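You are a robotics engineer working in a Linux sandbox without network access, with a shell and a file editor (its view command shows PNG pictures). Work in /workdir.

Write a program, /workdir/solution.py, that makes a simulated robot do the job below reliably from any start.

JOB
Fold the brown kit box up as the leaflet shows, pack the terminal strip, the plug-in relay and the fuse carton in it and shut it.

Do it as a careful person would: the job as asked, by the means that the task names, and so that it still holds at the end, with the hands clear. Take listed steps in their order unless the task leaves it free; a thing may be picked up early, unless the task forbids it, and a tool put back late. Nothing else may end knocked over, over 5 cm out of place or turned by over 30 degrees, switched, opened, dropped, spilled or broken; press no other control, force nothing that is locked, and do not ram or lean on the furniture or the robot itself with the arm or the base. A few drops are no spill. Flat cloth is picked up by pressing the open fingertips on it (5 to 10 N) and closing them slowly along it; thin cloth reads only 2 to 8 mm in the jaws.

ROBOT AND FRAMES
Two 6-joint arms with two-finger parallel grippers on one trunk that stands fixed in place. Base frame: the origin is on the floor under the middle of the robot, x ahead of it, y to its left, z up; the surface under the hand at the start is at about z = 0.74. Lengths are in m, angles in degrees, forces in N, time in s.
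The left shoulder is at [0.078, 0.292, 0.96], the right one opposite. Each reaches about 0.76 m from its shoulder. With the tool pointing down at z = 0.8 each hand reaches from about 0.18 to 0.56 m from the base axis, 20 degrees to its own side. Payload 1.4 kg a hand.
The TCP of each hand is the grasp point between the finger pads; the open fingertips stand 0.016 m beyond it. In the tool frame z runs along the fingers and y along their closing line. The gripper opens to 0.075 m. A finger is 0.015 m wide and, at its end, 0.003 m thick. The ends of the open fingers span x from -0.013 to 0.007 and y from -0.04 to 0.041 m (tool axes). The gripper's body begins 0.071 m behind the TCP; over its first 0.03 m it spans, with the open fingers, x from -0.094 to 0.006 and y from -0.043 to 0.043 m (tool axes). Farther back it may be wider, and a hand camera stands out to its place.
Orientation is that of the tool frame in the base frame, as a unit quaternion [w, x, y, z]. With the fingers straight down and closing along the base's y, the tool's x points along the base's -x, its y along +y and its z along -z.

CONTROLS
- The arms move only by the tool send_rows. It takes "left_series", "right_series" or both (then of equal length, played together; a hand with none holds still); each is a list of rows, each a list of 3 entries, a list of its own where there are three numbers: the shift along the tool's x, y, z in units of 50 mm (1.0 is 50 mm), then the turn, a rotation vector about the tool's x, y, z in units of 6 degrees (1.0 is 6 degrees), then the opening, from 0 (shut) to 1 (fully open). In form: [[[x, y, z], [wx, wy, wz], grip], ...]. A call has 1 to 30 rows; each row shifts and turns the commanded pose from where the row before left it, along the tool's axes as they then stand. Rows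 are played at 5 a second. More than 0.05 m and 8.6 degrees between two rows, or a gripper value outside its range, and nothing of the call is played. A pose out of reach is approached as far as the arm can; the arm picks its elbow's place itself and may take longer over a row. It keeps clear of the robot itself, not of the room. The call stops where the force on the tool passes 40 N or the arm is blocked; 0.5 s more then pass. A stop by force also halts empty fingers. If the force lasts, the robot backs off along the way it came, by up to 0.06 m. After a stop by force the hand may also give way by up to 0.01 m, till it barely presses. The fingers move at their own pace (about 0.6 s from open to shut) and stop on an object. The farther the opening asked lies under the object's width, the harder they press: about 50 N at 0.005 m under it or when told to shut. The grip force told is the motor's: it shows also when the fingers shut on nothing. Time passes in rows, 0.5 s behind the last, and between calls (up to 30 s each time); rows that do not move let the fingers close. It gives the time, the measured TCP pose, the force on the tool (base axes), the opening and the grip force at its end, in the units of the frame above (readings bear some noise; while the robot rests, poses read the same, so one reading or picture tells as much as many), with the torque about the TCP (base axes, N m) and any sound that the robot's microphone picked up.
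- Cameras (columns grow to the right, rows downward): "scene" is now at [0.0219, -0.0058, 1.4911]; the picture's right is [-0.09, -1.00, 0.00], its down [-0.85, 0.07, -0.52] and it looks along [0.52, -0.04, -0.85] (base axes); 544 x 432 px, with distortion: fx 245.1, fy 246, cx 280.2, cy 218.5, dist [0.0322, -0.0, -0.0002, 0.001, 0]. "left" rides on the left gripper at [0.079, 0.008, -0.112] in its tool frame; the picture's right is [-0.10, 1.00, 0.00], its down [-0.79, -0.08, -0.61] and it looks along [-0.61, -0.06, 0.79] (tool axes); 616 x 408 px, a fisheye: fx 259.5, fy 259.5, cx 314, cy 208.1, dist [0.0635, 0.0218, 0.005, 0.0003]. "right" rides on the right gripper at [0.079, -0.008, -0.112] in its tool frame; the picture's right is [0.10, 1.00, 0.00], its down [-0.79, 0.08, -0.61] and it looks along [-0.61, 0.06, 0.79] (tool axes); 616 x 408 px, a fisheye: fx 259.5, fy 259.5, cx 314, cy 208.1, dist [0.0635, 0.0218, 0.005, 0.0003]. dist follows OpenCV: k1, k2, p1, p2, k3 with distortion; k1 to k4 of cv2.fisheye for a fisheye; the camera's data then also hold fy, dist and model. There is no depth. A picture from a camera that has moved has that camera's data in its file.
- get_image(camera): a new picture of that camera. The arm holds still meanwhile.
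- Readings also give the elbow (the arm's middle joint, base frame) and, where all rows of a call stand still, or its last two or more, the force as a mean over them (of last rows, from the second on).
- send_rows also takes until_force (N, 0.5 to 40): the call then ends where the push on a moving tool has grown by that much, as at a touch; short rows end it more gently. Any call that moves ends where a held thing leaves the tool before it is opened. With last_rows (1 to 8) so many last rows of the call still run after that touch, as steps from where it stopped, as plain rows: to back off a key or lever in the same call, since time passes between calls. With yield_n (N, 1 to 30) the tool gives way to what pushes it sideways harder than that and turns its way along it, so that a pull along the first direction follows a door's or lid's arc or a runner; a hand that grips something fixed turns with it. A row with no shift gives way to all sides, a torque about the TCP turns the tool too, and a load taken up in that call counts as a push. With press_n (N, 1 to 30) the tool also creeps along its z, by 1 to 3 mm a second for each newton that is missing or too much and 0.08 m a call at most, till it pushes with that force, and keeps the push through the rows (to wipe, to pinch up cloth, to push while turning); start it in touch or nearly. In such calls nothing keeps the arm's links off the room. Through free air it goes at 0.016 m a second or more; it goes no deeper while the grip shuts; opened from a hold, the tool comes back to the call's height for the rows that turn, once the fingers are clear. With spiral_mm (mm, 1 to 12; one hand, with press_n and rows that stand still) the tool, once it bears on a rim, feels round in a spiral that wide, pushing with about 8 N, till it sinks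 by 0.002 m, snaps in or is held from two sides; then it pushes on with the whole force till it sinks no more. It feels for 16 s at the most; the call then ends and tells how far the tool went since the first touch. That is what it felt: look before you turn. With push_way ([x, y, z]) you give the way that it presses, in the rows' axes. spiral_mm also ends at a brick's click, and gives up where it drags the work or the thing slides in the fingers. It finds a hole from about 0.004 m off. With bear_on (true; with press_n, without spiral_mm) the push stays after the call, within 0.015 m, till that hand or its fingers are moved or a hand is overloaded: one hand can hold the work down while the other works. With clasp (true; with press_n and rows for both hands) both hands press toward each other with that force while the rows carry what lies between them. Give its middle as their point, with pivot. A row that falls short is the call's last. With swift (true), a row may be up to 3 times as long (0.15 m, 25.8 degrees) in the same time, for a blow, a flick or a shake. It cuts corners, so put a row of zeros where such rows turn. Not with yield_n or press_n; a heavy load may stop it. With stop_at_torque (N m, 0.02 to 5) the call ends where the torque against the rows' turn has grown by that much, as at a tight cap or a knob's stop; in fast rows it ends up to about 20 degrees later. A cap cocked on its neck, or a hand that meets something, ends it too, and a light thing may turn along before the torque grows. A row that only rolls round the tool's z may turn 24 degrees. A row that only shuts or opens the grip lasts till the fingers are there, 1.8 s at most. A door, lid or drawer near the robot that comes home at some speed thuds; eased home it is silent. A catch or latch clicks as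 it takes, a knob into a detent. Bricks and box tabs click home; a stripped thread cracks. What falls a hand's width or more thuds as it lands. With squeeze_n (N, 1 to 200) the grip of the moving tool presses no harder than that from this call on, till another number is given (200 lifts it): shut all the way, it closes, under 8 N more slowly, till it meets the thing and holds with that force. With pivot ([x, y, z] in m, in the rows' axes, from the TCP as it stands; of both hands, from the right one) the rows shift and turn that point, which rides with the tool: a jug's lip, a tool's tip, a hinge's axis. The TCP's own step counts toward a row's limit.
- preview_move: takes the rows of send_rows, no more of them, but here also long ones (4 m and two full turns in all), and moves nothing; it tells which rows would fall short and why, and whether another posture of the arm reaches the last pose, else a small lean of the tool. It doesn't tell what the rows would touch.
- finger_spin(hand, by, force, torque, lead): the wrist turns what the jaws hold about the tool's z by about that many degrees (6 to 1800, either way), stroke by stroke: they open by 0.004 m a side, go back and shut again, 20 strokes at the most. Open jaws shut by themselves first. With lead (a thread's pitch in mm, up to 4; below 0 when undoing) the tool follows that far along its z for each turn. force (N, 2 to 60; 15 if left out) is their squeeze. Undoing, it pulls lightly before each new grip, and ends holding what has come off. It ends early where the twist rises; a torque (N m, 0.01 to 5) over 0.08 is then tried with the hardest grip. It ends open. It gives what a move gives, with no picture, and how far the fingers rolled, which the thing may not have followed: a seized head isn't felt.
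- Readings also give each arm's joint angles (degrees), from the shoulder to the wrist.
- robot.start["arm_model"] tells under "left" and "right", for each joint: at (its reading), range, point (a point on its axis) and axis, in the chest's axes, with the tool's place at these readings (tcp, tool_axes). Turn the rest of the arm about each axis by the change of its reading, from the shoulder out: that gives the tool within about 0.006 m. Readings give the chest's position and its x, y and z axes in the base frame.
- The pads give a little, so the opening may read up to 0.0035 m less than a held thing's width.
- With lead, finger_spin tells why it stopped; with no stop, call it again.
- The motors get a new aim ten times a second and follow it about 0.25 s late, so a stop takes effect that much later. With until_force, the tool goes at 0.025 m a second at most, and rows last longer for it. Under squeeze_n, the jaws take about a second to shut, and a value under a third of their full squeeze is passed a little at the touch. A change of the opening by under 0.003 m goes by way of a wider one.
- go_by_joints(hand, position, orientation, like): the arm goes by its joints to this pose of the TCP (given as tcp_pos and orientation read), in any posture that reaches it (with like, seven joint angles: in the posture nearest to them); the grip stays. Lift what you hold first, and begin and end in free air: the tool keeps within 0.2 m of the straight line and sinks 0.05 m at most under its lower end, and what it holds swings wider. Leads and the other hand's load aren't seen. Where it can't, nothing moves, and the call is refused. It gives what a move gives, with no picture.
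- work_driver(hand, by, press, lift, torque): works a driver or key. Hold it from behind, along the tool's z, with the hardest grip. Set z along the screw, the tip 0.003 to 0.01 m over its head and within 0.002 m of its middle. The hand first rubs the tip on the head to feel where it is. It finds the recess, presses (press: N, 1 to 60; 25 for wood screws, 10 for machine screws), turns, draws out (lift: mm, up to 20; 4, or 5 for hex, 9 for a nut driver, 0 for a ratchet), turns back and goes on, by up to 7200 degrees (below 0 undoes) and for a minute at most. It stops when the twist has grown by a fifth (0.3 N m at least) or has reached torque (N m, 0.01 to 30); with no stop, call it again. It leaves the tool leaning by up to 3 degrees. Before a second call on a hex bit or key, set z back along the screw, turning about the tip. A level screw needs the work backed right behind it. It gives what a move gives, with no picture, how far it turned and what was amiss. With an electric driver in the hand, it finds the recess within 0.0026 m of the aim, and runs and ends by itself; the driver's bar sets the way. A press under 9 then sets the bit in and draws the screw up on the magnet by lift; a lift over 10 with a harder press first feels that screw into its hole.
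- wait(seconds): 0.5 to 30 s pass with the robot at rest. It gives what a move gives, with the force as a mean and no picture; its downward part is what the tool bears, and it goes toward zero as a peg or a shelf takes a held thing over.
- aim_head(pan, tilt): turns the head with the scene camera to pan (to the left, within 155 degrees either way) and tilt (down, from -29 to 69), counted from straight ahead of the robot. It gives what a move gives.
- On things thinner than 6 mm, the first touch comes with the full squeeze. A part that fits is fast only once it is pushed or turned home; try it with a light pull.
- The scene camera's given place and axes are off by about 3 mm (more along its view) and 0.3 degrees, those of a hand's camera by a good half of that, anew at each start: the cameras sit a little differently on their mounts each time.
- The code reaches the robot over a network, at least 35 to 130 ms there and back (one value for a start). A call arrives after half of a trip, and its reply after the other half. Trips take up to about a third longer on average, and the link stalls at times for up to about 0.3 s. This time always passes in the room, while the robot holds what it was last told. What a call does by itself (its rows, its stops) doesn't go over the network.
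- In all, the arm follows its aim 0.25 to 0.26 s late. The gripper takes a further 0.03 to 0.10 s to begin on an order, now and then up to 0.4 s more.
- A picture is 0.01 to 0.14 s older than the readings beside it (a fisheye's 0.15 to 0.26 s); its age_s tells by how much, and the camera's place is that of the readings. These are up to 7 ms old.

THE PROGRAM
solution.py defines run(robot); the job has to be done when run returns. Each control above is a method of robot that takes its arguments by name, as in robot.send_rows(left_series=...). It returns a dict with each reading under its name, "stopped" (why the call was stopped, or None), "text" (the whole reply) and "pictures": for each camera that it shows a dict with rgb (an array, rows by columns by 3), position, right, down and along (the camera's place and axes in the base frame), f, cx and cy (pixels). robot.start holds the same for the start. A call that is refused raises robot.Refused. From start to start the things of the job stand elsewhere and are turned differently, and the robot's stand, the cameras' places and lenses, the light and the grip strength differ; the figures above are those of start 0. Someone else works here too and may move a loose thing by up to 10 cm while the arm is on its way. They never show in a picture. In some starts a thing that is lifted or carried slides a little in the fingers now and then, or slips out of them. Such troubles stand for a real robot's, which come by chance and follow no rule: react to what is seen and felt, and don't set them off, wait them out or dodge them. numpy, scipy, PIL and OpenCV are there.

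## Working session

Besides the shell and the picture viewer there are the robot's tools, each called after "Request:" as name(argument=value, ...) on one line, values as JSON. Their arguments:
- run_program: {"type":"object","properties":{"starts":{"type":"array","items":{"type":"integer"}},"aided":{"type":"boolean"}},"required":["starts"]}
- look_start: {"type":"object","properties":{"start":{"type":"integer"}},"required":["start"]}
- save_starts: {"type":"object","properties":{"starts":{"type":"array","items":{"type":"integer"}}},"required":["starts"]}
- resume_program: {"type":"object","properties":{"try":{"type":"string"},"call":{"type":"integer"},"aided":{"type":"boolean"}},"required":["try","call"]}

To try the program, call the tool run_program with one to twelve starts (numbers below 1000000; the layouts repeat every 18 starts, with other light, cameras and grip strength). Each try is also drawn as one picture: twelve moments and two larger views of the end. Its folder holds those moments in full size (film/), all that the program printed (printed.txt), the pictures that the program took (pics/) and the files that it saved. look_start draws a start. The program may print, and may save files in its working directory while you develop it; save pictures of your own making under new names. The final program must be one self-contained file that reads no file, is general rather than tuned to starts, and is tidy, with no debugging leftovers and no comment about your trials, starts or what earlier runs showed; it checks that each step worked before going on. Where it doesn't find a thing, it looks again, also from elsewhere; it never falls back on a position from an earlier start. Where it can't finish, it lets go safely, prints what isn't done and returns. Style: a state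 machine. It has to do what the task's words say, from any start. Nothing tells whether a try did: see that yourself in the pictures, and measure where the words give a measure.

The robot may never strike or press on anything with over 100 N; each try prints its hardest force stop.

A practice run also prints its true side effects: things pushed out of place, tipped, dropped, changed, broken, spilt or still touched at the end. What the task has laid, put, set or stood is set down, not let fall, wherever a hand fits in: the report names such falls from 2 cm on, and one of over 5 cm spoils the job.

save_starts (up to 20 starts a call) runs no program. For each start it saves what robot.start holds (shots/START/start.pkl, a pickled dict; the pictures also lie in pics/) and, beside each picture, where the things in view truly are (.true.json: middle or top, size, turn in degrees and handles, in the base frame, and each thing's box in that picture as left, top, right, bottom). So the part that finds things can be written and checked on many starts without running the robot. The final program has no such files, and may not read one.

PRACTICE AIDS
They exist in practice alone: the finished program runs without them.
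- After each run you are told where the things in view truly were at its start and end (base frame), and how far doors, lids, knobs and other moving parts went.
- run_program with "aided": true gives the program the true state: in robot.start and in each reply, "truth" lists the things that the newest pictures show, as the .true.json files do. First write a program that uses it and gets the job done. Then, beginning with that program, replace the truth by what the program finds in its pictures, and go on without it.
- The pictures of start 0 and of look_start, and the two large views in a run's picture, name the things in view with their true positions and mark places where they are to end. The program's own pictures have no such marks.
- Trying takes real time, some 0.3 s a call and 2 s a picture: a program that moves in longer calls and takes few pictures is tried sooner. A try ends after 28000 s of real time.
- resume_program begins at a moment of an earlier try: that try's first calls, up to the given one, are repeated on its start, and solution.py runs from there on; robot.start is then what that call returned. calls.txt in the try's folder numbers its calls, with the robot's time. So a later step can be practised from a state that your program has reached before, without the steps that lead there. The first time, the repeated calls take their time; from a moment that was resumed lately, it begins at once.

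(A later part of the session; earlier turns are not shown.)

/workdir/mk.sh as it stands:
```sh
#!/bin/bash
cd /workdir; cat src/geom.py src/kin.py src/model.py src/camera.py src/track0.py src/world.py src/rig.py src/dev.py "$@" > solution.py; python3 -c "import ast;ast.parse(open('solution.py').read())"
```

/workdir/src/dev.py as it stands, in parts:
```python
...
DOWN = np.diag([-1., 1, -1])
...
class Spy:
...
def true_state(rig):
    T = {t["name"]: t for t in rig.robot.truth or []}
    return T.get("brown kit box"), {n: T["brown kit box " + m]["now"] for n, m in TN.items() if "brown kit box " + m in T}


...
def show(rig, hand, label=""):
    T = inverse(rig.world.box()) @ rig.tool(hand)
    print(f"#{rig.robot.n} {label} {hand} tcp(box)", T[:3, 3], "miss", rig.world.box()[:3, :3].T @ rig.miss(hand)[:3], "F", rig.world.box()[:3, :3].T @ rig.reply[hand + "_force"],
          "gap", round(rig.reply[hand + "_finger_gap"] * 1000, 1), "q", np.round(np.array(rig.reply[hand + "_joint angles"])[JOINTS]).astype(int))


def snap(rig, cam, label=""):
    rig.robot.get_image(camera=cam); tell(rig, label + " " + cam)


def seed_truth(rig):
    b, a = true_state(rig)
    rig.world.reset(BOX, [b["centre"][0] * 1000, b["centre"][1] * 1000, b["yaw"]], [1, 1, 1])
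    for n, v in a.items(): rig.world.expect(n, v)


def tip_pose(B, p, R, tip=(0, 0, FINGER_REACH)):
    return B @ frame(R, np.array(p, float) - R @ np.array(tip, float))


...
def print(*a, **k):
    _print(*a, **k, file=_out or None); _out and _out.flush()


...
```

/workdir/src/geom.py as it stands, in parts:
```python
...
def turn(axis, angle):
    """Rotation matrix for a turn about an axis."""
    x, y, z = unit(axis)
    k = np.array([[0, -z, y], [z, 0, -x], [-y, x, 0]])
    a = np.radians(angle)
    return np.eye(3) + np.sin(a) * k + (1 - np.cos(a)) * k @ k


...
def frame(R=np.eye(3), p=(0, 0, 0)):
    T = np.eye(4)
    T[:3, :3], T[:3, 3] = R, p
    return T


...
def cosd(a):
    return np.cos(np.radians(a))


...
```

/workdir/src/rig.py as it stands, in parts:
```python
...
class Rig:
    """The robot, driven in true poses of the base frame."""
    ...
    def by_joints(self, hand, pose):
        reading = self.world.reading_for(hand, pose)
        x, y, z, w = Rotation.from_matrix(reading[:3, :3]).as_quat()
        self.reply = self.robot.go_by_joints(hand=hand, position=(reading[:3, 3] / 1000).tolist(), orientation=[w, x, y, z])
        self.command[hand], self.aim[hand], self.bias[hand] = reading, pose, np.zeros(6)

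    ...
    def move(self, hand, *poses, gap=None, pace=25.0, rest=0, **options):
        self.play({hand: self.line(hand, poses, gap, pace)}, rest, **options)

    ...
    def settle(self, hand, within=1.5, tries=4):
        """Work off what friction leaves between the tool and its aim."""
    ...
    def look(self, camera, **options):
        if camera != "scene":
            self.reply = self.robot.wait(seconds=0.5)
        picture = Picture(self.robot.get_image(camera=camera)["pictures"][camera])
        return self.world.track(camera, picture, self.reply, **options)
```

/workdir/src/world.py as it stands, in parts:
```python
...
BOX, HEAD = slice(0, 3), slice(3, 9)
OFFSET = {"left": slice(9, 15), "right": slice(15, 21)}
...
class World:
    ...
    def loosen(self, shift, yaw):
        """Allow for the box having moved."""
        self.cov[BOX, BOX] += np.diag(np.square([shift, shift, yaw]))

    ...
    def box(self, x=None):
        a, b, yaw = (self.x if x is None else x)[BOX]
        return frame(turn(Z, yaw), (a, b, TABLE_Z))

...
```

```bash
cd /workdir; cat src/track0.py src/world.py src/rig.py src/dev.py
```

```text
# ---------------------------------------------------------------- edge tracking

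def box_points(x, y, z):
    return np.array([(a, b, c) for a in x for b in y for c in z], float)


def hand_parts(gap):
    """Convex parts of a hand in the tool frame."""
    # Cross-sections of a finger: z, x of its back edge, thickness there and at its front edge.
    rings = [(16, -7, 3, 3), (-10, -29, 5, 9), (-32, -53, 6, 17), (-52, -92, 8, 27), (-64, -92, 8, 27)]
    parts = [box_points((-94, 6), (-46, 46), (-84, -64)), box_points((-90, -14), (-30, 30), (-200, -84))]
    for sign in (1, -1):
        corners = np.array([[(x, sign * (gap / 2 + y), z) for x, y in ((x0, 0), (x0, t0), (6, 0), (6, t1))] for z, x0, t0, t1 in rings])
        parts += [corners[i:i + 2].reshape(-1, 3) for i in range(len(rings) - 1)]
    return parts


CAMERA_PARTS = [box_points((66, 104), (-24, 24), (-136, -98)), box_points((-14, 70), (-14, 14), (-120, -106))]


def blot(picture, eye, parts, margin):
    """Mark the pixels covered by convex parts as unusable."""
    for part in parts:
        a, b = np.triu_indices(len(part), 1)
        points = apply(inverse(eye), np.concatenate([part[a] + s * (part[b] - part[a]) for s in (0, 0.33, 0.67, 1)]))
        points = points[points[:, 2] > 0.2 * np.linalg.norm(points, axis=1)]
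        if len(points) > 2:
            hull = cv2.convexHull(np.round(picture.pixels(points)).astype(np.int32))
            cv2.fillConvexPoly(picture.usable, hull, 0)
            cv2.polylines(picture.usable, [hull], True, 0, 2 * margin)


def visible_edges(picture, eye, angles):
    """The model's edge points that a camera at `eye` (box frame) should see."""
    frames = panel_frames(angles)
    F = np.array([frames[name] for name in PANELS])[EDGE_PANEL]
    R, normal = F[:, :3, :3], F[:, :3, 2]
    low = np.einsum("nij,nj->ni", R, EDGE_PLACE) + F[:, :3, 3]
    along = np.einsum("nij,nj->ni", R, EDGE_ALONG)
    outward = np.cross(along, normal)
    ray = unit(low - eye[:3, 3])
    facing = -np.sign(np.sum(ray * normal, 1))
    lit_rim = (np.sum(ray * outward, 1) < 0) & (outward[:, 2] > 0.3)
    height = CARD * ((facing > 0) ^ lit_rim)
    points = low + height[:, None] * normal
    across = unit(np.cross(along, ray))
    across *= np.sign(np.sum(across * outward, 1))[:, None]
    pixel = np.linalg.norm(points - eye[:3, 3], axis=1, keepdims=True) / picture.focal[0]
    own, own_depth, own_face = cast(frames, eye[:3, 3], points - 1.5 * pixel * across)
    other, other_depth, other_face = cast(frames, eye[:3, 3], points + 1.5 * pixel * across)
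    far, _, _ = cast(frames, eye[:3, 3], points + 3.0 * pixel * across)
    clear = (own == EDGE_PANEL) & (abs(np.sum(ray * normal, 1)) > 0.1)
    outline = clear & (other < 0) & (far < 0)
    normals = np.array([frames[name][:3, 2] for name in PANELS])
    shade = abs(normals[other][:, 2] * other_face - normal[:, 2] * facing)
    inner = clear & (other >= 0) & (other == far) & (shade > 0.4) & (other_depth > 0.97)
    k = np.flatnonzero(outline | inner)
    return dict(k=k, points=points[k], along=along[k], across=across[k], outline=outline[k], frames=frames,
                darker=np.sign(normal[k, 2] * facing[k] - normals[other[k]][:, 2] * other_face[k]))


def find_edges(picture, eye, edges, reach):
    """Search across each model edge for the picture's edge: pixel normals, offsets and strengths."""
    back = inverse(eye)
    at = picture.pixels(apply(back, edges["points"]))
    t = unit(picture.pixels(apply(back, edges["points"] + edges["along"])) - at)
    n = np.c_[t[:, 1], -t[:, 0]]
    n *= np.sign(np.sum(n * (picture.pixels(apply(back, edges["points"] + edges["across"])) - at), 1))[:, None]
    s = np.arange(-reach - 1.5, reach + 1.6, 0.5)
    line = at[:, None] + s[None, :, None] * n[:, None]
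    colour = picture.sample(line)
    red, brown = colour[..., 0], colour[..., 0] - colour[..., 2]
    value = np.where(edges["outline"][:, None], 0.4 * red + brown, edges["darker"][:, None] * red)
    drop = value[:, :-4] - value[:, 4:]
    seen = picture.sees(line)
    drop[~(seen[:, :-4] & seen[:, 4:])] = 0
    s = s[2:-2]
    best = 1 + np.argmax((drop * np.exp(-0.5 * (s / reach) ** 2))[:, 1:-1], 1)
    rows = np.arange(len(best))
    a, b, c = drop[rows, best - 1], drop[rows, best], drop[rows, best + 1]
    offset = s[best] + 0.5 * np.clip(0.5 * (a - c) / np.minimum(a - 2 * b + c, -1e-6), -1, 1)
    return n, offset, b, picture.sees(at)


# ---------------------------------------------------------------- what is known of the box, the arms and the cameras

TABLE_Z = 740.0
HANDS = ("left", "right")
BOX, HEAD = slice(0, 3), slice(3, 9)
OFFSET = {"left": slice(9, 15), "right": slice(15, 21)}
PLAY = {"left": slice(21, 27), "right": slice(27, 33)}
MOUNT = {"left": slice(33, 36), "right": slice(36, 39)}
CREASE = {name: 39 + i for i, name in enumerate(CREASES)}
PLAY_SPREAD = np.array([0.25, 0.2, 0.3, 0.35, 0.3, 0.3])


class World:
    """A Kalman filter over the box's place, its crease angles and the errors of the arms and cameras."""

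    def __init__(self, start):
        self.chains = {hand: Chain(start, hand) for hand in HANDS}
        self.mounts = {hand: inverse(read_pose(start, hand)) @ Picture(start["pictures"][hand]).pose for hand in HANDS}
        self.x = np.zeros(39 + len(CREASES))
        spread = np.full(len(self.x), 0.05)
        spread[HEAD] = [0.3, 0.3, 0.3, 4, 4, 5]
        for hand in HANDS:
            spread[OFFSET[hand]] = [0.8, 1.0, 1.5, 2.5, 2.5, 2.5]
            spread[PLAY[hand]] = PLAY_SPREAD
            spread[MOUNT[hand]] = [1.0, 1.0, 0.5]
        self.cov = np.diag(spread ** 2)

    def reset(self, index, value, spread):
        self.x[index] = value
        self.cov[index, :] = self.cov[:, index] = 0
        k = np.arange(len(self.x))[index]
        self.cov[k, k] = np.square(spread)

    def loosen(self, shift, yaw):
        """Allow for the box having moved."""
        self.cov[BOX, BOX] += np.diag(np.square([shift, shift, yaw]))

    def expect(self, name, angle, spread=0.05):
        self.reset(CREASE[name], angle, spread)

    def angles(self, x=None):
        return {name: (self.x if x is None else x)[i] for name, i in CREASE.items()}

    def box(self, x=None):
        a, b, yaw = (self.x if x is None else x)[BOX]
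        return frame(turn(Z, yaw), (a, b, TABLE_Z))

    def error(self, hand, q, x=None):
        """The rigid map from the pose that is read at joint angles q to the true pose."""
        x = self.x if x is None else x
        chain = self.chains[hand]
        return chain.links(q + x[OFFSET[hand]] + x[PLAY[hand]])[2] @ inverse(chain.links(q)[2])

    def tool(self, hand, reply, x=None):
        return self.error(hand, np.array(reply[hand + "_joint angles"])[JOINTS], x) @ read_pose(reply, hand)

    def reading_for(self, hand, pose):
        """The pose that is read when the tool truly has this one."""
        reading = pose
        for _ in range(2):
            reading = inverse(self.error(hand, self.chains[hand].solve(reading)[0])) @ pose
        return reading

    def eye(self, camera, picture, reply, x=None):
        """A camera's true pose in the base frame."""
        x = self.x if x is None else x
        if camera == "scene":
            return picture.pose @ frame(from_rotvec(x[HEAD][:3]), x[HEAD][3:])
        q = np.array(reply[camera + "_joint angles"])[JOINTS]
        return self.error(camera, q, x) @ shifted(picture.pose, read_pose(reply, camera)[:3, :3] @ x[MOUNT[camera]])

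    def hide_arms(self, camera, picture, reply):
        eye = self.eye(camera, picture, reply)
        for hand in HANDS:
            parts = hand_parts(1000 * reply[hand + "_finger_gap"])
            if hand == camera:
                blot(picture, self.mounts[hand], parts, 4)
                continue
            tool = self.tool(hand, reply)
            joints = self.chains[hand].links(np.array(reply[hand + "_joint angles"])[JOINTS])[0]
            cube = box_points(*[(-38, 38)] * 3)
            parts = [apply(tool, part) for part in parts + CAMERA_PARTS]
            parts += [np.vstack([a + cube, b + cube]) for a, b in zip(joints[1:4], joints[2:5])]
            blot(picture, eye, parts, 3)

    def track(self, camera, picture, reply, reaches=(12, 8, 5, 3, 3)):
        """Fit the state to a picture's edges. Gives the share of the model's edges that it found, and their number."""
        if camera != "scene":
            self.reset(PLAY[camera], 0, PLAY_SPREAD)
        self.hide_arms(camera, picture, reply)
        own = [HEAD] if camera == "scene" else [OFFSET[camera], PLAY[camera], MOUNT[camera]]
        rigid = np.concatenate([np.arange(len(self.x))[s] for s in [BOX] + own])
        prior = np.linalg.inv(self.cov)
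        x = self.x.copy()
        for reach in reaches:
            eye = inverse(self.box(x)) @ self.eye(camera, picture, reply, x)
            edges = visible_edges(picture, eye, self.angles(x))
            normals, offsets, strengths, seen = find_edges(picture, eye, edges, reach)
            k = seen & (strengths > 6)
            points, offsets, panel = edges["points"][k], offsets[k], EDGE_PANEL[edges["k"][k]]
            local = apply(inverse(eye), points)
            slope = np.stack([np.sum((picture.pixels(local + 0.1 * a) - picture.pixels(local)) * normals[k], 1) * 10 for a in np.eye(3)], 1)
            J = np.zeros((len(points), len(x)))
            for i in rigid:
                y = x.copy()
                y[i] += 0.01
                moved = apply(inverse(self.eye(camera, picture, reply, y)) @ self.box(y), points)
                J[:, i] = np.sum((moved - local) * slope, 1) * 100
            for name, i in CREASE.items():
                parent, (u, v), axis, _ = PANELS[name]
                F = edges["frames"][parent]
                motion = np.radians(np.cross(F[:3, :3] @ axis, points - apply(F, [u, v, CARD / 2]))) @ eye[:3, :3]
                J[:, i] = np.sum(motion * slope, 1) * CARRIES[name][panel]
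            step = np.zeros(len(x))
            for _ in range(6):
                misses = offsets - J @ step
                weights = 1 / (1 + (4 * misses / reach) ** 2) / (0.5 * reach) ** 2
                information = J.T @ (J * weights[:, None]) + prior
                step = np.linalg.solve(information, J.T @ (weights * offsets) + prior @ (self.x - x))
            x += step
        self.x, self.cov = x, np.linalg.inv(information)
        return np.sum(abs(misses) < 1.2) / max(seen.sum(), 1), int(seen.sum())


# ---------------------------------------------------------------- moving the arms

class Rig:
    """The robot, driven in true poses of the base frame."""

    def __init__(self, robot):
        self.robot, self.reply = robot, robot.start
        self.world = World(robot.start)
        self.command = {hand: read_pose(robot.start, hand) for hand in HANDS}
        self.aim = {hand: read_pose(robot.start, hand) for hand in HANDS}
        self.bias = {hand: np.zeros(6) for hand in HANDS}
        self.gap = {hand: FULL_GAP for hand in HANDS}

    def tool(self, hand):
        return self.world.tool(hand, self.reply)

    def by_joints(self, hand, pose):
        reading = self.world.reading_for(hand, pose)
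        x, y, z, w = Rotation.from_matrix(reading[:3, :3]).as_quat()
        self.reply = self.robot.go_by_joints(hand=hand, position=(reading[:3, 3] / 1000).tolist(), orientation=[w, x, y, z])
        self.command[hand], self.aim[hand], self.bias[hand] = reading, pose, np.zeros(6)

    def play(self, paths, rest=0, **options):
        """Send each hand along its (pose, gap) list, one entry a row."""
        series = {}
        count = max(len(path) for path in paths.values()) + rest
        for hand, path in paths.items():
            rows = series[hand + "_series"] = []
            for pose, gap in path + [path[-1]] * (count - len(path)):
                bias = self.bias[hand]
                reading = self.world.reading_for(hand, pose)
                step = inverse(self.command[hand]) @ frame(from_rotvec(bias[3:]) @ reading[:3, :3], reading[:3, 3] + bias[:3])
                shift, spin = step[:3, 3], rotvec(step[:3, :3])
                shift, spin = shift / max(1, np.linalg.norm(shift) / 49), spin / max(1, np.linalg.norm(spin) / 8.5)
                rows.append([(shift / 50).tolist(), (spin / 6).tolist(), float(np.clip(gap / FULL_GAP, 0, 1))])
                self.command[hand] = self.command[hand] @ frame(from_rotvec(spin), shift)
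            self.aim[hand], self.gap[hand] = path[-1]
        for i in range(0, count, 30):
            self.reply = self.robot.send_rows(**{key: rows[i:i + 30] for key, rows in series.items()}, **options)

    def line(self, hand, poses, gap=None, pace=25.0):
        """Rows from the hand's present aim through poses, at `pace` mm a row."""
        gap = self.gap[hand] if gap is None else gap
        path, last = [], self.aim[hand]
        for pose in poses:
            far = np.linalg.norm(pose[:3, 3] - last[:3, 3]) / pace
            turned = np.linalg.norm(rotvec(last[:3, :3].T @ pose[:3, :3])) / min(7.5, 1.5 + pace / 3)
            count = int(np.ceil(max(far, turned, 0.5)))
            path += [(blend(last, pose, (i + 1) / count), gap) for i in range(count)]
            last = pose
        return path

    def move(self, hand, *poses, gap=None, pace=25.0, rest=0, **options):
        self.play({hand: self.line(hand, poses, gap, pace)}, rest, **options)

    def miss(self, hand):
        """How far the tool is from its aim: shift and turn."""
        tool, aim = self.tool(hand), self.aim[hand]
        return np.r_[aim[:3, 3] - tool[:3, 3], rotvec(aim[:3, :3] @ tool[:3, :3].T)]

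    def settle(self, hand, within=1.5, tries=4):
        """Work off what friction leaves between the tool and its aim."""
        for _ in range(tries):
            miss = self.miss(hand)
            if np.linalg.norm(miss[:3]) < within:
                break
            self.bias[hand] += 0.8 * miss
            self.play({hand: [(self.aim[hand], self.gap[hand])]}, 1)

    def look(self, camera, **options):
        if camera != "scene":
            self.reply = self.robot.wait(seconds=0.5)
        picture = Picture(self.robot.get_image(camera=camera)["pictures"][camera])
        return self.world.track(camera, picture, self.reply, **options)


# ---- development helpers (not part of the final program)
import pickle, time
np.set_printoptions(suppress=True, linewidth=200, precision=1)
DOWN = np.diag([-1., 1, -1])
TN = {"front": "front wall", "top": "wall top", "inner": "inner wall", "back": "back wall", "lid": "lid", "flap": "lid flap"}
for s_, w_ in ((1, "right"), (-1, "left")):
    TN.update({("side", s_): w_ + " side", ("front ear", s_): w_ + " front ear", ("back ear", s_): w_ + " back ear", ("wing", s_): w_ + " lid wing"})
SH = {n: (n if isinstance(n, str) else ''.join(w[0] for w in n[0].split()) + ('+' if n[1] > 0 else '-')) for n in TN}


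class Spy:
    def __init__(self, robot):
        self.r, self.start, self.Refused, self.n, self.truth, self.log = robot, robot.start, robot.Refused, 0, robot.start.get("truth"), []

    def __getattr__(self, name):
        def call(**k):
            out = getattr(self.r, name)(**k)
            self.n += 1
            if out.get("truth"): self.truth = out["truth"]
            if out.get("stopped"): print("   !! call", self.n, "stopped", out["stopped"])
            for key in out:
                if "reach" in key or "sound" in key or "heard" in key: print("   !! call", self.n, key, out[key])
            return out
        return call


def true_state(rig):
    T = {t["name"]: t for t in rig.robot.truth or []}
    return T.get("brown kit box"), {n: T["brown kit box " + m]["now"] for n, m in TN.items() if "brown kit box " + m in T}


def tell(rig, label=""):
    b, a = true_state(rig)
    print(f"#{rig.robot.n} {label} truth", b and (b["centre"], b["yaw"], b["tilt"]), {SH[n]: v for n, v in a.items() if abs(v) > 0.6})


def show(rig, hand, label=""):
    T = inverse(rig.world.box()) @ rig.tool(hand)
    print(f"#{rig.robot.n} {label} {hand} tcp(box)", T[:3, 3], "miss", rig.world.box()[:3, :3].T @ rig.miss(hand)[:3], "F", rig.world.box()[:3, :3].T @ rig.reply[hand + "_force"],
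          "gap", round(rig.reply[hand + "_finger_gap"] * 1000, 1), "q", np.round(np.array(rig.reply[hand + "_joint angles"])[JOINTS]).astype(int))


def snap(rig, cam, label=""):
    rig.robot.get_image(camera=cam); tell(rig, label + " " + cam)


def seed_truth(rig):
    b, a = true_state(rig)
    rig.world.reset(BOX, [b["centre"][0] * 1000, b["centre"][1] * 1000, b["yaw"]], [1, 1, 1])
    for n, v in a.items(): rig.world.expect(n, v)


def tip_pose(B, p, R, tip=(0, 0, FINGER_REACH)):
    return B @ frame(R, np.array(p, float) - R @ np.array(tip, float))


_out = open("log.txt", "w") if "QUIET" not in globals() else None
_print = print
LOG = []


def print(*a, **k):
    _print(*a, **k, file=_out or None); _out and _out.flush()


_play = Rig.play


def _logged(self, paths, *a, **k):
    _play(self, paths, *a, **k)
    for h in paths:
        LOG.append((h, self.command[h].copy(), {k: v for k, v in self.reply.items() if k.startswith(h)}))
    if _out: pickle.dump(LOG, open("moves.pkl", "wb"))


Rig.play = _logged
```

```bash
cd /workdir; cat ex/e3.py; cat w/tools.py; cat w/mont.py w/pr.sh; w/pr.sh | tail -50; ls runs runs/*008*
```

```text
def run(robot):
    rig=Rig(Spy(robot)); w=rig.world; seed_truth(rig)
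    rig.by_joints('left',frame(DOWN,(300,400,950))); rig.by_joints('right',frame(DOWN,(300,-350,950)))
    print(rig.look('scene'), w.x[BOX])
    B=w.box(); h='left'
    D=turn(Z,180)@DOWN
    R=turn(Z,-90)@D; sg=np.sign((R@Y)[0])
    rig.move(h,tip_pose(B,(100,-20,90),R)); print(rig.look(h,reaches=(24,16,12,8,5,3,3)),w.x[OFFSET[h]])
    def P(u,z,roll,gap): return tip_pose(B,(u,0,z),turn(Y,-roll)@R,(0,-sg*gap/2,16))
    rig.move(h,P(76,15,-2,70),gap=70); rig.settle(h); print(rig.look(h)); show(rig,h); B=w.box()
    rig.move(h,P(76,-20,-2,70),pace=5); show(rig,h,'down')
    rig.move(h,P(76,-20,-2,60),gap=60,rest=3); show(rig,h,'close'); snap(rig,h)
    for roll,gap in ((2,59),(6,58),(10,57),(15,55),(20,52),(25,48),(30,42),(35,34)):
        rig.move(h,P(76,-20,roll,gap),gap=gap,pace=3); show(rig,h,f'roll {roll} grip {rig.reply[h+"_gripper_force"]}'); snap(rig,h)
    rig.move(h,P(76,-20,35,60),gap=60); snap(rig,h)
    rig.move(h,P(76,60,20,60),gap=60); snap(rig,h)
import sys,pickle,glob,json,time
QUIET=1
exec(''.join(open(f'/workdir/src/{n}.py').read() for n in ['geom','kin','model','camera','track0','world','rig','dev']))
from scipy.spatial import ConvexHull,cKDTree
S0=pickle.load(open('/workdir/shots/1/start.pkl','rb'))
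CH={h:Chain(S0,h) for h in HANDS}
def cloud(parts,step=6):
    out=[]
    for P in parts:
        H=ConvexHull(P)
        for a,b,c in P[H.simplices]:
            n=int(max(np.linalg.norm(a-b),np.linalg.norm(a-c))/step)+1
            i,j=np.indices((n+1,n+1));k=i+j<=n
            out.append(a+np.outer(i[k]/n,b-a)+np.outer(j[k]/n,c-a))
    P=np.vstack(out);_,k=np.unique(np.round(P/(step*.6)),axis=0,return_index=True);return np.vstack([P[k]]+list(parts))
_c={}
CAM2=[box_points((72,102),(-20,20),(-134,-102)),box_points((-14,75),(-12,12),(-119,-107))]
def handcloud(gap):
    g=round(gap)
    if g not in _c:
        parts=hand_parts(g);a=np.linspace(0,2*np.pi,12,endpoint=False)
        parts[1]=np.array([(-44+30*np.cos(t),30*np.sin(t),z) for t in a for z in (-84,-200)])
        _c[g]=cloud(parts+CAM2+[box_points((-94,-66),(-25,25),(-106,-84))])
    return _c[g]
def between(TL,gl,TR,gr):
    return cKDTree(apply(TL,handcloud(gl))).query(apply(TR,handcloud(gr)))[0].min()
def panel_gaps(T,gap,angles,skip=0):
    P0=handcloud(gap);P=apply(T,P0[P0[:,2]<16.5-skip]);F=panel_frames(angles);out={}
    for n in PANELS:
        Q=apply(inverse(F[n]),P);o=np.array(PANELS[n][3],float);a=o;b=np.roll(o,-1,0)
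        t=np.clip(np.einsum('pek,ek->pe',Q[:,None,:2]-a,b-a)/np.sum((b-a)**2,1),0,1)
        d=np.linalg.norm(Q[:,None,:2]-a-t[...,None]*(b-a),axis=2).min(1);d[inside(o,Q)]=0
        out[n]=np.hypot(d,np.maximum(abs(Q[:,2]-1.4)-1.4,0)).min()
    return out
def draw(scenes,file='/workdir/w/m.png',views=((90,0),(0,0),(0,90),(35,30)),size=380,scale=1.0,centre=(0,0,70)):
    rows=[]
    for angles,hands,label in scenes:
        F=panel_frames(angles);polys=[]
        for n in PANELS:
            o=np.array(PANELS[n][3],float);polys.append((apply(F[n],np.c_[o,np.full(len(o),1.4)]),(120,175,215)))
        for (T,gap),col in zip(hands,[(200,120,90),(90,160,90)]):
            for P in hand_parts(gap)+CAM2:
                P=apply(T,P)
                for s in ConvexHull(P).simplices: polys.append((P[s],col))
        row=[]
        for az,el in views:
            d=np.array([cosd(az)*cosd(el),sind(az)*cosd(el),sind(el)]);r=np.array([-sind(az),cosd(az),0]);u=np.cross(d,r)
            im=np.full((size,size,3),255,np.uint8)
            for P,col in sorted(polys,key=lambda t:t[0].mean(0)@d):
                Q=P-centre;uv=(np.c_[size/2+Q@r*scale,size/2-Q@u*scale]*16).astype(np.int32)
                nn=unit(np.cross(P[1]-P[0],P[-1]-P[0]));sh=.6+.4*abs(nn@unit([.3,.5,.8]))
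                cv2.fillPoly(im,[uv],[c*sh for c in col],cv2.LINE_AA,4)
                if col[0]==120: cv2.polylines(im,[uv],True,(0,0,100),1,cv2.LINE_AA,4)
            cv2.putText(im,f'{label} {az},{el}',(3,14),0,.45,(0,0,0));row.append(im)
        rows.append(np.hstack(row))
    cv2.imwrite(file,np.vstack(rows))
D=turn(Z,180)@DOWN
I4=np.eye(4)
import sys,cv2,numpy as np,glob,os
# usage: mont.py rundir cols scale name1 name2 ... (rot180 for hand cams)
d=sys.argv[1];cols=int(sys.argv[2]);sc=float(sys.argv[3]);names=sys.argv[4:]
if not os.path.isdir(d): d=sorted(glob.glob(f'/workdir/runs/{d}*'))[-1]
fs=[]
allf=sorted(glob.glob(d+'/pics/*.png'))
if not names: fs=[f for f in allf if not os.path.basename(f).startswith('000')]
for n in names:
    if '-' in n:
        a,b=n.split('-'); fs+=[f for f in allf if int(a)<=int(os.path.basename(f).split('_')[0])<=int(b)]
    else: fs+=sorted(glob.glob(d+f'/pics/{n}*.png'))
ims=[]
for f in fs:
    im=cv2.imread(f)
    if 'scene' in f: im=cv2.resize(im[110:314,118:426],(616,408),interpolation=cv2.INTER_CUBIC)
    else: im=cv2.rotate(im,cv2.ROTATE_180)
    im=(255*(im/255.)**0.75).astype(np.uint8)
    im=cv2.resize(im,None,fx=sc,fy=sc,interpolation=cv2.INTER_CUBIC if sc>1 else cv2.INTER_AREA)
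    cv2.putText(im,os.path.basename(f)[:-4],(5,18),0,0.6,(0,255,255),2);ims.append(im)
while len(ims)%cols: ims.append(ims[0]*0)
cv2.imwrite('/workdir/w/m.png',np.vstack([np.hstack(ims[i:i+cols]) for i in range(0,len(ims),cols)]))
#!/bin/bash
d=$(ls -d /workdir/runs/$1* | sort -V | tail -1); cat $d/log.txt $d/printed.txt
(np.float64(1.0), 287) [ 375.9   73.1 -178.6]
(np.float64(1.0), 158) [-0.5  0.8 -0.8  1.7  2.2 -1.9]
(np.float64(1.0), 149)
#10  left tcp(box) [110.2  -1.6  30.5] miss [ 1.   1.8 -0.7] F [-0.2  0.1 -0.5] gap 70.0 q [ 54  30 118  29  89 -33]
#11 down left tcp(box) [111.9   2.   17.2] miss [ -0.3  -2.  -22.4] F [ 0.9 -1.9 18. ] gap 70.0 q [ 55  32 118  26  90 -32]
#12 close left tcp(box) [109.9   0.8  17.2] miss [ -3.4  -0.8 -22.2] F [ 5.4 -2.2 17.9] gap 61.9 q [ 55  33 117  27  90 -32]
#13  left truth ([0.374, 0.073, 0.741], -179.0, 0) {}
#14 roll 2 grip 14.3 left tcp(box) [109.2   0.8  18.2] miss [ -4.2  -0.8 -21.1] F [ 5.7  0.3 18. ] gap 61.6 q [ 54  34 115  30  88 -33]
#15  left truth ([0.374, 0.073, 0.741], -179.0, 0) {'s+': 3.4}
#16 roll 6 grip 12.2 left tcp(box) [107.7   0.5  20.6] miss [ -4.6  -0.5 -21.7] F [ 5.  -0.4 15.5] gap 61.6 q [ 52  36 111  35  85 -35]
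#17  left truth ([0.374, 0.073, 0.741], -179.0, 0) {'s+': 9.3}
#18 roll 10 grip 6.3 left tcp(box) [106.6   0.5  22.6] miss [ -5.3  -0.5 -21.9] F [ 4.4 -0.9 14. ] gap 58.8 q [ 50  38 107  40  82 -37]
#19  left truth ([0.375, 0.073, 0.741], -179.0, 0) {'s+': 13.8}
#20 roll 15 grip 0.1 left tcp(box) [104.6   0.4  24.8] miss [ -6.2  -0.4 -22.2] F [ 3.6  0.4 13.8] gap 54.3 q [ 48  40 103  45  77 -40]
#21  left truth ([0.376, 0.072, 0.741], -179.0, 0) {}
#22 roll 20 grip 0.1 left tcp(box) [101.7   0.4  26.6] miss [ -6.7  -0.4 -22.7] F [ 3.4 -0.8 11.1] gap 51.2 q [ 46  44  97  52  73 -42]
#23  left truth ([0.375, 0.072, 0.741], -179.0, 0) {}
#24 roll 25 grip 0.1 left tcp(box) [98.6  0.1 27.5] miss [ -7.6  -0.1 -22.9] F [ 2.9 -0.3 10.9] gap 47.9 q [ 44  48  92  58  70 -45]
#25  left truth ([0.374, 0.072, 0.741], -179.0, 0) {}
#26 roll 30 grip 0.0 left tcp(box) [95.3 -0.3 27.5] miss [ -9.1   0.3 -23.1] F [ 1.6 -0.5  9.4] gap 41.4 q [ 42  52  85  64  67 -48]
#27  left truth ([0.373, 0.072, 0.741], -179.0, 0) {}
#28 roll 35 grip 0.1 left tcp(box) [91.8 -0.6 26.8] miss [-11.1   0.6 -24. ] F [ 2.5 -0.4  8.8] gap 33.9 q [ 41  58  77  72  65 -51]
#29  left truth ([0.372, 0.072, 0.741], -178.0, 0) {}
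#31  left truth ([0.372, 0.072, 0.741], -178.0, 0) {}
#33  left truth ([0.373, 0.073, 0.741], -179.0, 0) {}
runs:
002_start0
003_start2
004_start1
005_start1
006_start1
007_start1
008_start1

runs/008_start1:
calls.txt
film
film.png
log.txt
moves.pkl
pics
printed.txt
solution.py
```

View /workdir/w/leaf.png

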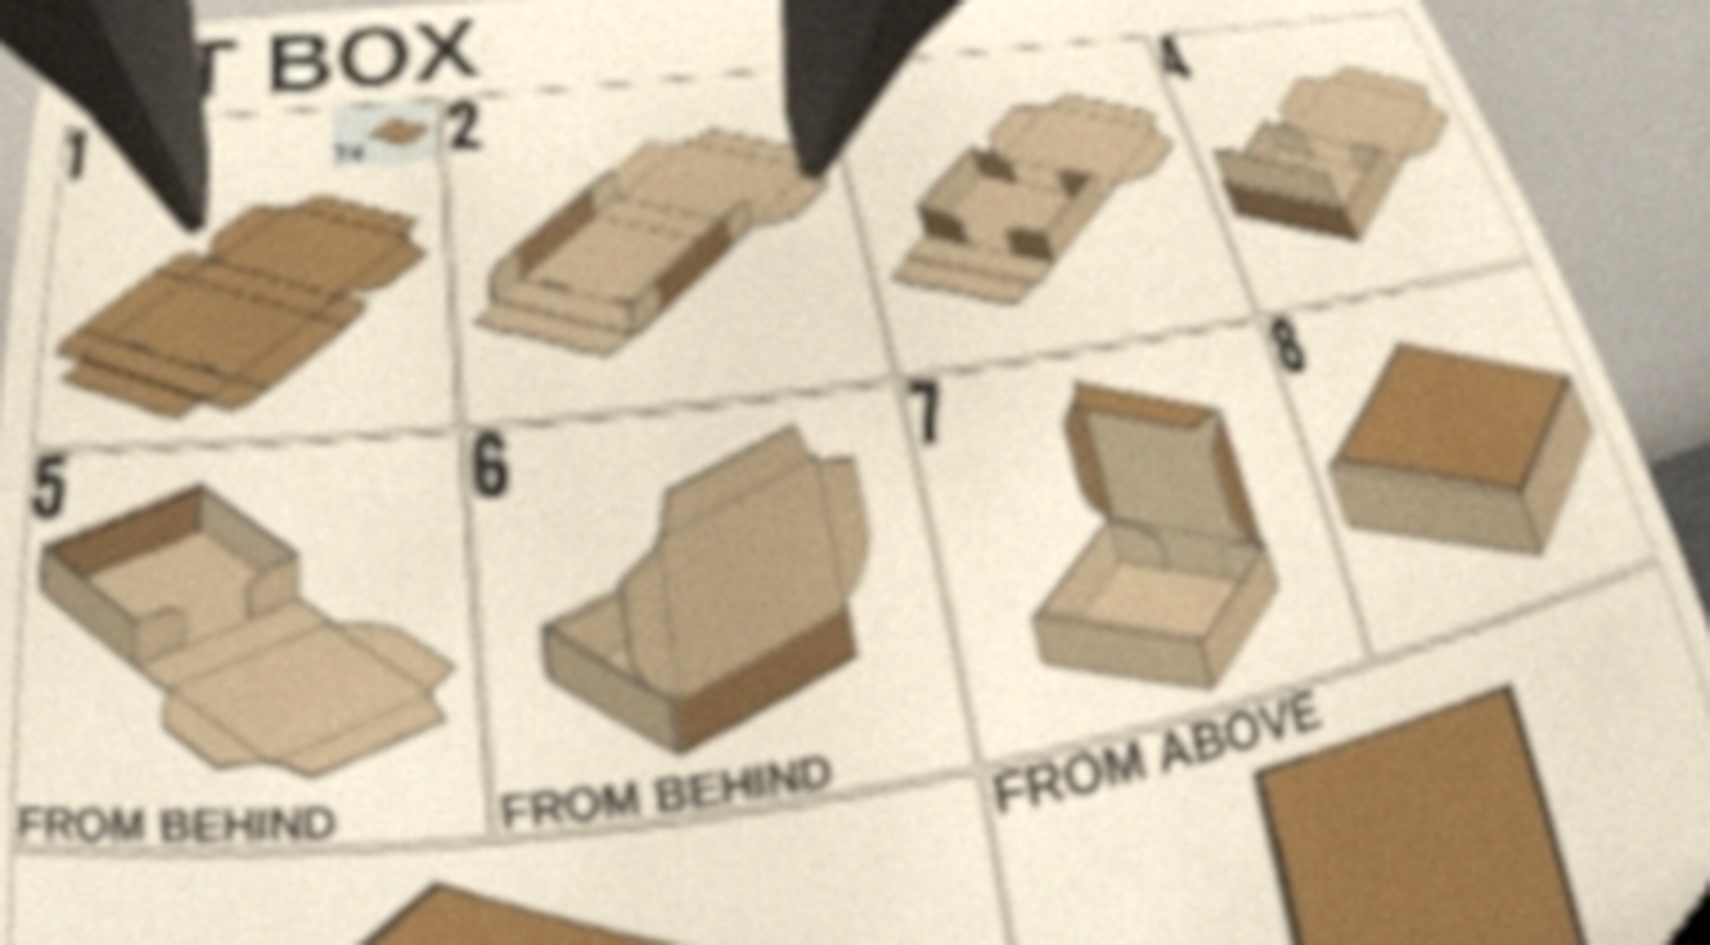

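View /workdir/start0/pics/000_scene.png

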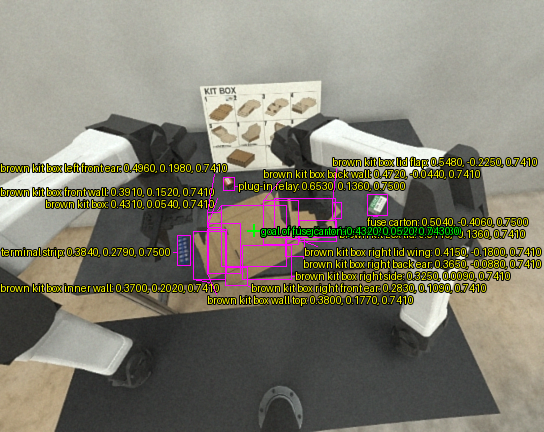

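```bash
cd /workdir; python3 -c "
import json
d=json.load(open('shots/1/pics/000_scene.true.json'))
for t in (d if isinstance(d,list) else d.get('things',d)): print(json.dumps(t)[:420])
"; cat w/poses.json; head -c 1500 runs/008_start1/calls.txt
```

```text
{"name": "brown kit box", "centre": [0.376, 0.073, 0.741], "size": [0.183, 0.163, 0.003], "yaw": -179.0, "tilt": 0, "foot_top_z": [0.74, 0.743], "box": [226, 225, 285, 284]}
{"name": "terminal strip", "centre": [0.473, 0.29, 0.75], "size": [0.09, 0.028, 0.021], "yaw": 171.0, "tilt": 0, "foot_top_z": [0.74, 0.761], "box": [176, 208, 197, 237]}
{"name": "brown kit box inside", "top": [0.376, 0.071, 0.743], "size": [0.156, 0.126], "yaw": -179.0}
{"name": "plug-in relay", "centre": [0.428, 0.355, 0.75], "size": [0.046, 0.028, 0.021], "yaw": -50.0, "tilt": 0, "foot_top_z": [0.74, 0.761], "box": [152, 227, 172, 244]}
{"name": "fuse carton", "centre": [0.4, -0.413, 0.75], "size": [0.07, 0.042, 0.021], "yaw": -79.0, "tilt": 0, "foot_top_z": [0.74, 0.761], "box": [408, 236, 440, 255]}
{"name": "brown kit box right back ear", "centre": [0.263, -0.035, 0.741], "handles": [[0.267, -0.055, 0.741]], "moves": "turns", "axis": [-1.0, -0.02, 0.0], "pivot": [0.261, -0.008, 0.741], "now": 0.0, "shut_open": [90.0, 0.0], "box": [283, 284, 304, 300]}
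{"name": "brown kit box right lid wing", "centre": [0.275, -0.139, 0.741], "handles": [[0.261, -0.15, 0.741]], "moves": "turns", "axis": [-0.02, 1.0, 0.0], "pivot": [0.293, -0.136, 0.741], "now": 0.0, "shut_open": [90.0, 0.0], "box": [304, 281, 356, 296]}
{"name": "brown kit box back wall", "centre": [0.378, -0.033, 0.741], "moves": "turns", "axis": [-1.0, -0.02, 0.0], "pivot": [0.377, -0.009, 0.741], "now": -0.0, "shut_open": [90.0, 0.0], "box": [283, 225, 303, 283]}
{"name": "brown kit box lid", "centre": [0.38, -0.134, 0.741], "moves": "turns", "axis": [-1.0, -0.02, 0.0], "pivot": [0.378, -0.057, 0.741], "now": 0.0, "shut_open": [90.0, 0.0], "box": [299, 232, 358, 282]}
{"name": "brown kit box right side", "centre": [0.26, 0.07, 0.741], "moves": "turns", "axis": [-0.02, 1.0, 0.0], "pivot": [0.284, 0.071, 0.741], "now": 0.0, "shut_open": [90.0, 0.0], "box": [225, 283, 284, 302]}
{"name": "brown kit box lid flap", "centre": [0.382, -0.23, 0.741], "handles": [[0.382, -0.242, 0.741]], "moves": "turns", "axis": [-1.0, -0.02, 0.0], "pivot": [0.382, -0.21, 0.741], "now": 0.0, "shut_open": [90.0, 0.0], "box": [352, 229, 371, 279]}
{"name": "brown kit box left lid wing", "centre": [0.486, -0.134, 0.741], "handles": [[0.499, -0.145, 0.741]], "moves": "turns", "axis": [0.02, -1.0, 0.0], "pivot": [0.467, -0.132, 0.741], "now": 0.0, "shut_open": [90.0, 0.0]}
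{"name": "brown kit box left back ear", "centre": [0.493, -0.03, 0.741], "handles": [[0.484, -0.051, 0.741]], "moves": "turns", "axis": [-1.0, -0.02, 0.0], "pivot": [0.494, -0.003, 0.741], "now": 0.0, "shut_open": [90.0, 0.0], "box": [283, 213, 299, 225]}
{"name": "brown kit box right front ear", "centre": [0.258, 0.178, 0.741], "handles": [[0.262, 0.2, 0.741]], "moves": "turns", "axis": [1.0, 0.02, 0.0], "pivot": [0.258, 0.148, 0.741], "now": -0.0, "shut_open": [90.0, 0.0], "box": [203, 285, 226, 301]}
{"name": "brown kit box left side", "centre": [0.491, 0.075, 0.741], "moves": "turns", "axis": [0.02, -1.0, 0.0], "pivot": [0.467, 0.075, 0.741], "now": 0.0, "shut_open": [90.0, 0.0], "box": [231, 212, 283, 226]}
{"name": "brown kit box front wall", "centre": [0.373, 0.178, 0.741], "moves": "turns", "axis": [1.0, 0.02, 0.0], "pivot": [0.374, 0.154, 0.741], "now": -0.0, "shut_open": [90.0, 0.0], "box": [207, 226, 230, 285]}
[[0.4313, 0.05403, -157.32], [0.37563, 0.07263, -178.75], [0.47133, 0.07733, -179.28], [0.35836, 0.10095, 147.82], [0.35017, 0.09161, -26.35], [0.3152, 0.06305, 149.07], [0.3751, 0.14073, 148.46], [0.29676, 0.09765, -179.75], [0.49397, 0.10007, -171.94], [0.34847, -0.07226, -150.26], [0.31501, 0.09895, 169.83], [0.44436, 0.13393, -178.51], [0.31318, -0.00554, 156.99], [0.35672, 0.02901, -148.11], [0.47125, -0.02118, 178.28], [0.40661, 0.04285, -146.15], [0.35393, 0.14707, -175.32], [0.47425, -0.14256, -25.18]]1 1.3 s go_by_joints
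2 2.7 s go_by_joints
3 2.8 s get_image
4 6.5 s send_rows
5 7.6 s wait
6 7.7 s get_image
7 9.6 s send_rows
8 10.6 s send_rows
9 11.7 s wait
10 11.8 s get_image
11 14.2 s send_rows
12 15.7 s send_rows
13 15.8 s get_image
14 16.8 s send_rows
15 16.9 s get_image
16 18.0 s send_rows
17 18.1 s get_image
18 19.1 s send_rows
19 19.2 s get_image
20 20.2 s send_rows
21 20.4 s get_image
22 21.4 s send_rows
23 21.5 s get_image
24 22.6 s send_rows
25 22.7 s get_image
26 23.7 s send_rows
27 23.8 s get_image
28 25.1 s send_rows
29 25.2 s get_image
30 26.6 s send_rows
31 26.7 s get_image
32 28.1 s send_rows
33 28.2 s get_image
```

```bash
cd /workdir; python3 w/mont.py 008 3 0.7 3-11; ls runs/008_start1/pics
```

```text
000_left.json
000_left.png
000_right.json
000_right.png
000_scene.json
000_scene.png
003_scene.json
003_scene.png
006_left.json
006_left.png
011_left.json
011_left.png
015_left.json
015_left.png
017_left.json
017_left.png
019_left.json
019_left.png
021_left.json
021_left.png
023_left.json
023_left.png
026_left.json
026_left.png
028_left.json
028_left.png
030_left.json
030_left.png
032_left.json
032_left.png
035_left.json
035_left.png
037_left.json
037_left.png
```

View /workdir/w/m.png

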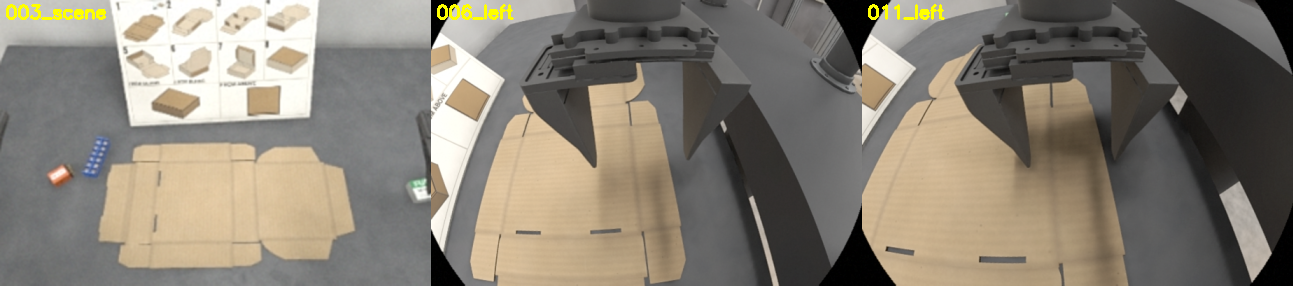

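```bash
cd /workdir; cat > ex/e4.py <<'E'
def run(robot):
    rig=Rig(Spy(robot)); w=rig.world; seed_truth(rig)
    rig.by_joints('left',frame(DOWN,(300,400,950))); rig.by_joints('right',frame(DOWN,(300,-350,950)))
    print(rig.look('scene'), w.x[BOX])
    B=w.box(); h='left'
    D=turn(Z,180)@DOWN
    R=turn(Z,-90)@D; sg=np.sign((R@Y)[0])
    rig.move(h,tip_pose(B,(100,-20,90),R)); print(rig.look(h,reaches=(24,16,12,8,5,3,3)),w.x[OFFSET[h]])
    def P(u,z,roll,gap): return tip_pose(B,(u,0,z),turn(Y,-roll)@R,(0,-sg*gap/2,16))
    G=lambda: rig.reply[h+'_finger_gap']*1000
    for rolls in ((4,10,20,30),(0,10,20,30,40),(0,15,30,40)):
        rig.move(h,P(72,15,-2,75),gap=75); rig.settle(h); seed_truth(rig); w.loosen(1,1); print(rig.look(h)); show(rig,h); B=w.box()
        rig.move(h,P(72,-22,-2,75),pace=5); show(rig,h,'down')
        g=max(19.4+48*cosd(true_state(rig)[1]['side',1]),10)
        rig.move(h,P(72,-22,-2,g),gap=0,rest=6,squeeze_n=12); show(rig,h,'close'); snap(rig,h)
        for roll in rolls:
            rig.move(h,P(72,-22,roll,G()-2),pace=3); show(rig,h,f'roll {roll} grip {rig.reply[h+"_gripper_force"]}'); snap(rig,h)
        rig.move(h,P(72,-22,roll,75),gap=75,rest=2); snap(rig,h,'open')
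        rig.move(h,P(72,15,0,75),pace=10); snap(rig,h,'released')
    rig.move(h,P(72,80,0,75),pace=10); rig.robot.wait(seconds=10); snap(rig,h,'later')
E
./mk.sh ex/e4.py
```

```text
(no output)
```

Request:
run_program(starts=[1], aided=true)

```text
start 1: the program ran to its end; ended at 85 s after 72 calls; force stops 0; side effects: none; picture: runs/009_start1/film.png
truly, at the start (base frame, m): brown kit box middle [0.376, 0.073, 0.741], turned -179.0 degrees; terminal strip middle [0.473, 0.29, 0.75], turned 171.0 degrees; brown kit box inside top [0.376, 0.071, 0.743], turned -179.0 degrees; plug-in relay middle [0.428, 0.355, 0.75], turned -50.0 degrees; fuse carton middle [0.4, -0.413, 0.75], turned -79.0 degrees; brown kit box right back ear middle [0.263, -0.035, 0.741], turned to 0.0 degrees (shut 90.0, open 0.0); brown kit box right lid wing middle [0.275, -0.139, 0.741], turned to 0.0 degrees (shut 90.0, open 0.0); brown kit box back wall middle [0.378, -0.033, 0.741], turned to -0.0 degrees (shut 90.0, open 0.0); brown kit box lid middle [0.38, -0.134, 0.741], turned to 0.0 degrees (shut 90.0, open 0.0); brown kit box right side middle [0.26, 0.07, 0.741], turned to 0.0 degrees (shut 90.0, open 0.0); brown kit box lid flap middle [0.382, -0.23, 0.741], turned to 0.0 degrees (shut 90.0, open 0.0); brown kit box left lid wing middle [0.486, -0.134, 0.741], turned to 0.0 degrees (shut 90.0, open 0.0); brown kit box left back ear middle [0.493, -0.03, 0.741], turned to 0.0 degrees (shut 90.0, open 0.0); brown kit box right front ear middle [0.258, 0.178, 0.741], turned to -0.0 degrees (shut 90.0, open 0.0); brown kit box left side middle [0.491, 0.075, 0.741], turned to 0.0 degrees (shut 90.0, open 0.0); brown kit box front wall middle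 [0.373, 0.178, 0.741], turned to -0.0 degrees (shut 90.0, open 0.0)
truly, at the end (base frame, m): brown kit box middle [0.4, 0.077, 0.741], turned -178.0 degrees; terminal strip middle [0.473, 0.29, 0.75], turned 171.0 degrees; brown kit box inside top [0.4, 0.075, 0.743], turned -178.0 degrees; plug-in relay middle [0.428, 0.355, 0.75], turned -50.0 degrees; fuse carton middle [0.4, -0.413, 0.75], turned -79.0 degrees; brown kit box right side middle [0.288, 0.073, 0.755], turned to 33.5 degrees (shut 90.0, open 0.0); brown kit box right back ear middle [0.292, -0.032, 0.755], turned to 0.1 degrees (shut 90.0, open 0.0); brown kit box right front ear middle [0.284, 0.18, 0.755], turned to -0.0 degrees (shut 90.0, open 0.0); brown kit box back wall middle [0.404, -0.029, 0.741], turned to -0.0 degrees (shut 90.0, open 0.0); brown kit box front wall middle [0.396, 0.183, 0.742], turned to 0.1 degrees (shut 90.0, open 0.0); brown kit box wall top middle [0.395, 0.21, 0.742], turned to -0.0 degrees (shut 90.0, open 0.0); brown kit box inner wall middle [0.394, 0.237, 0.742], turned to -0.0 degrees (shut 90.0, open 0.0); brown kit box right lid wing middle [0.302, -0.136, 0.742], turned to 0.3 degrees (shut 90.0, open 0.0); brown kit box lid middle [0.407, -0.129, 0.741], turned to 0.0 degrees (shut 90.0, open 0.0); brown kit box left side middle [0.515, 0.081, 0.742], turned to 0.2 degrees (shut 90.0, open 0.0); brown kit box lid flap middle [0.411, -0.225, 0.741], turned to 0.0 degrees (shut 90.0, open 0.0)
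truly, parts that move: brown kit box right back ear turns from 90 (shut) to 0 (open) degrees: 0 at the start, 0 to 0.2 on the way, 0.1 at the end; brown kit box right lid wing turns from 90 (shut) to 0 (open) degrees: 0 at the start, 0 to 0.3 on the way, 0.3 at the end; brown kit box back wall turns from 90 (shut) to 0 (open) degrees: -0 at the start, -0 to 0.1 on the way, -0 at the end; brown kit box lid turns from 90 (shut) to 0 (open) degrees: 0 at the start, -0.1 to 0 on the way, 0 at the end; brown kit box right side turns from 90 (shut) to 0 (open) degrees: 0 at the start, 0 to 71.1 on the way, 33.5 at the end; brown kit box lid flap turns from 90 (shut) to 0 (open) degrees: 0 at the start, 0 to 0 on the way, 0 at the end; brown kit box left lid wing turns from 90 (shut) to 0 (open) degrees: 0 at the start, 0 to 0 on the way, 0 at the end; brown kit box left back ear turns from 90 (shut) to 0 (open) degrees: 0 at the start, 0 to 0.2 on the way, 0.2 at the end
```

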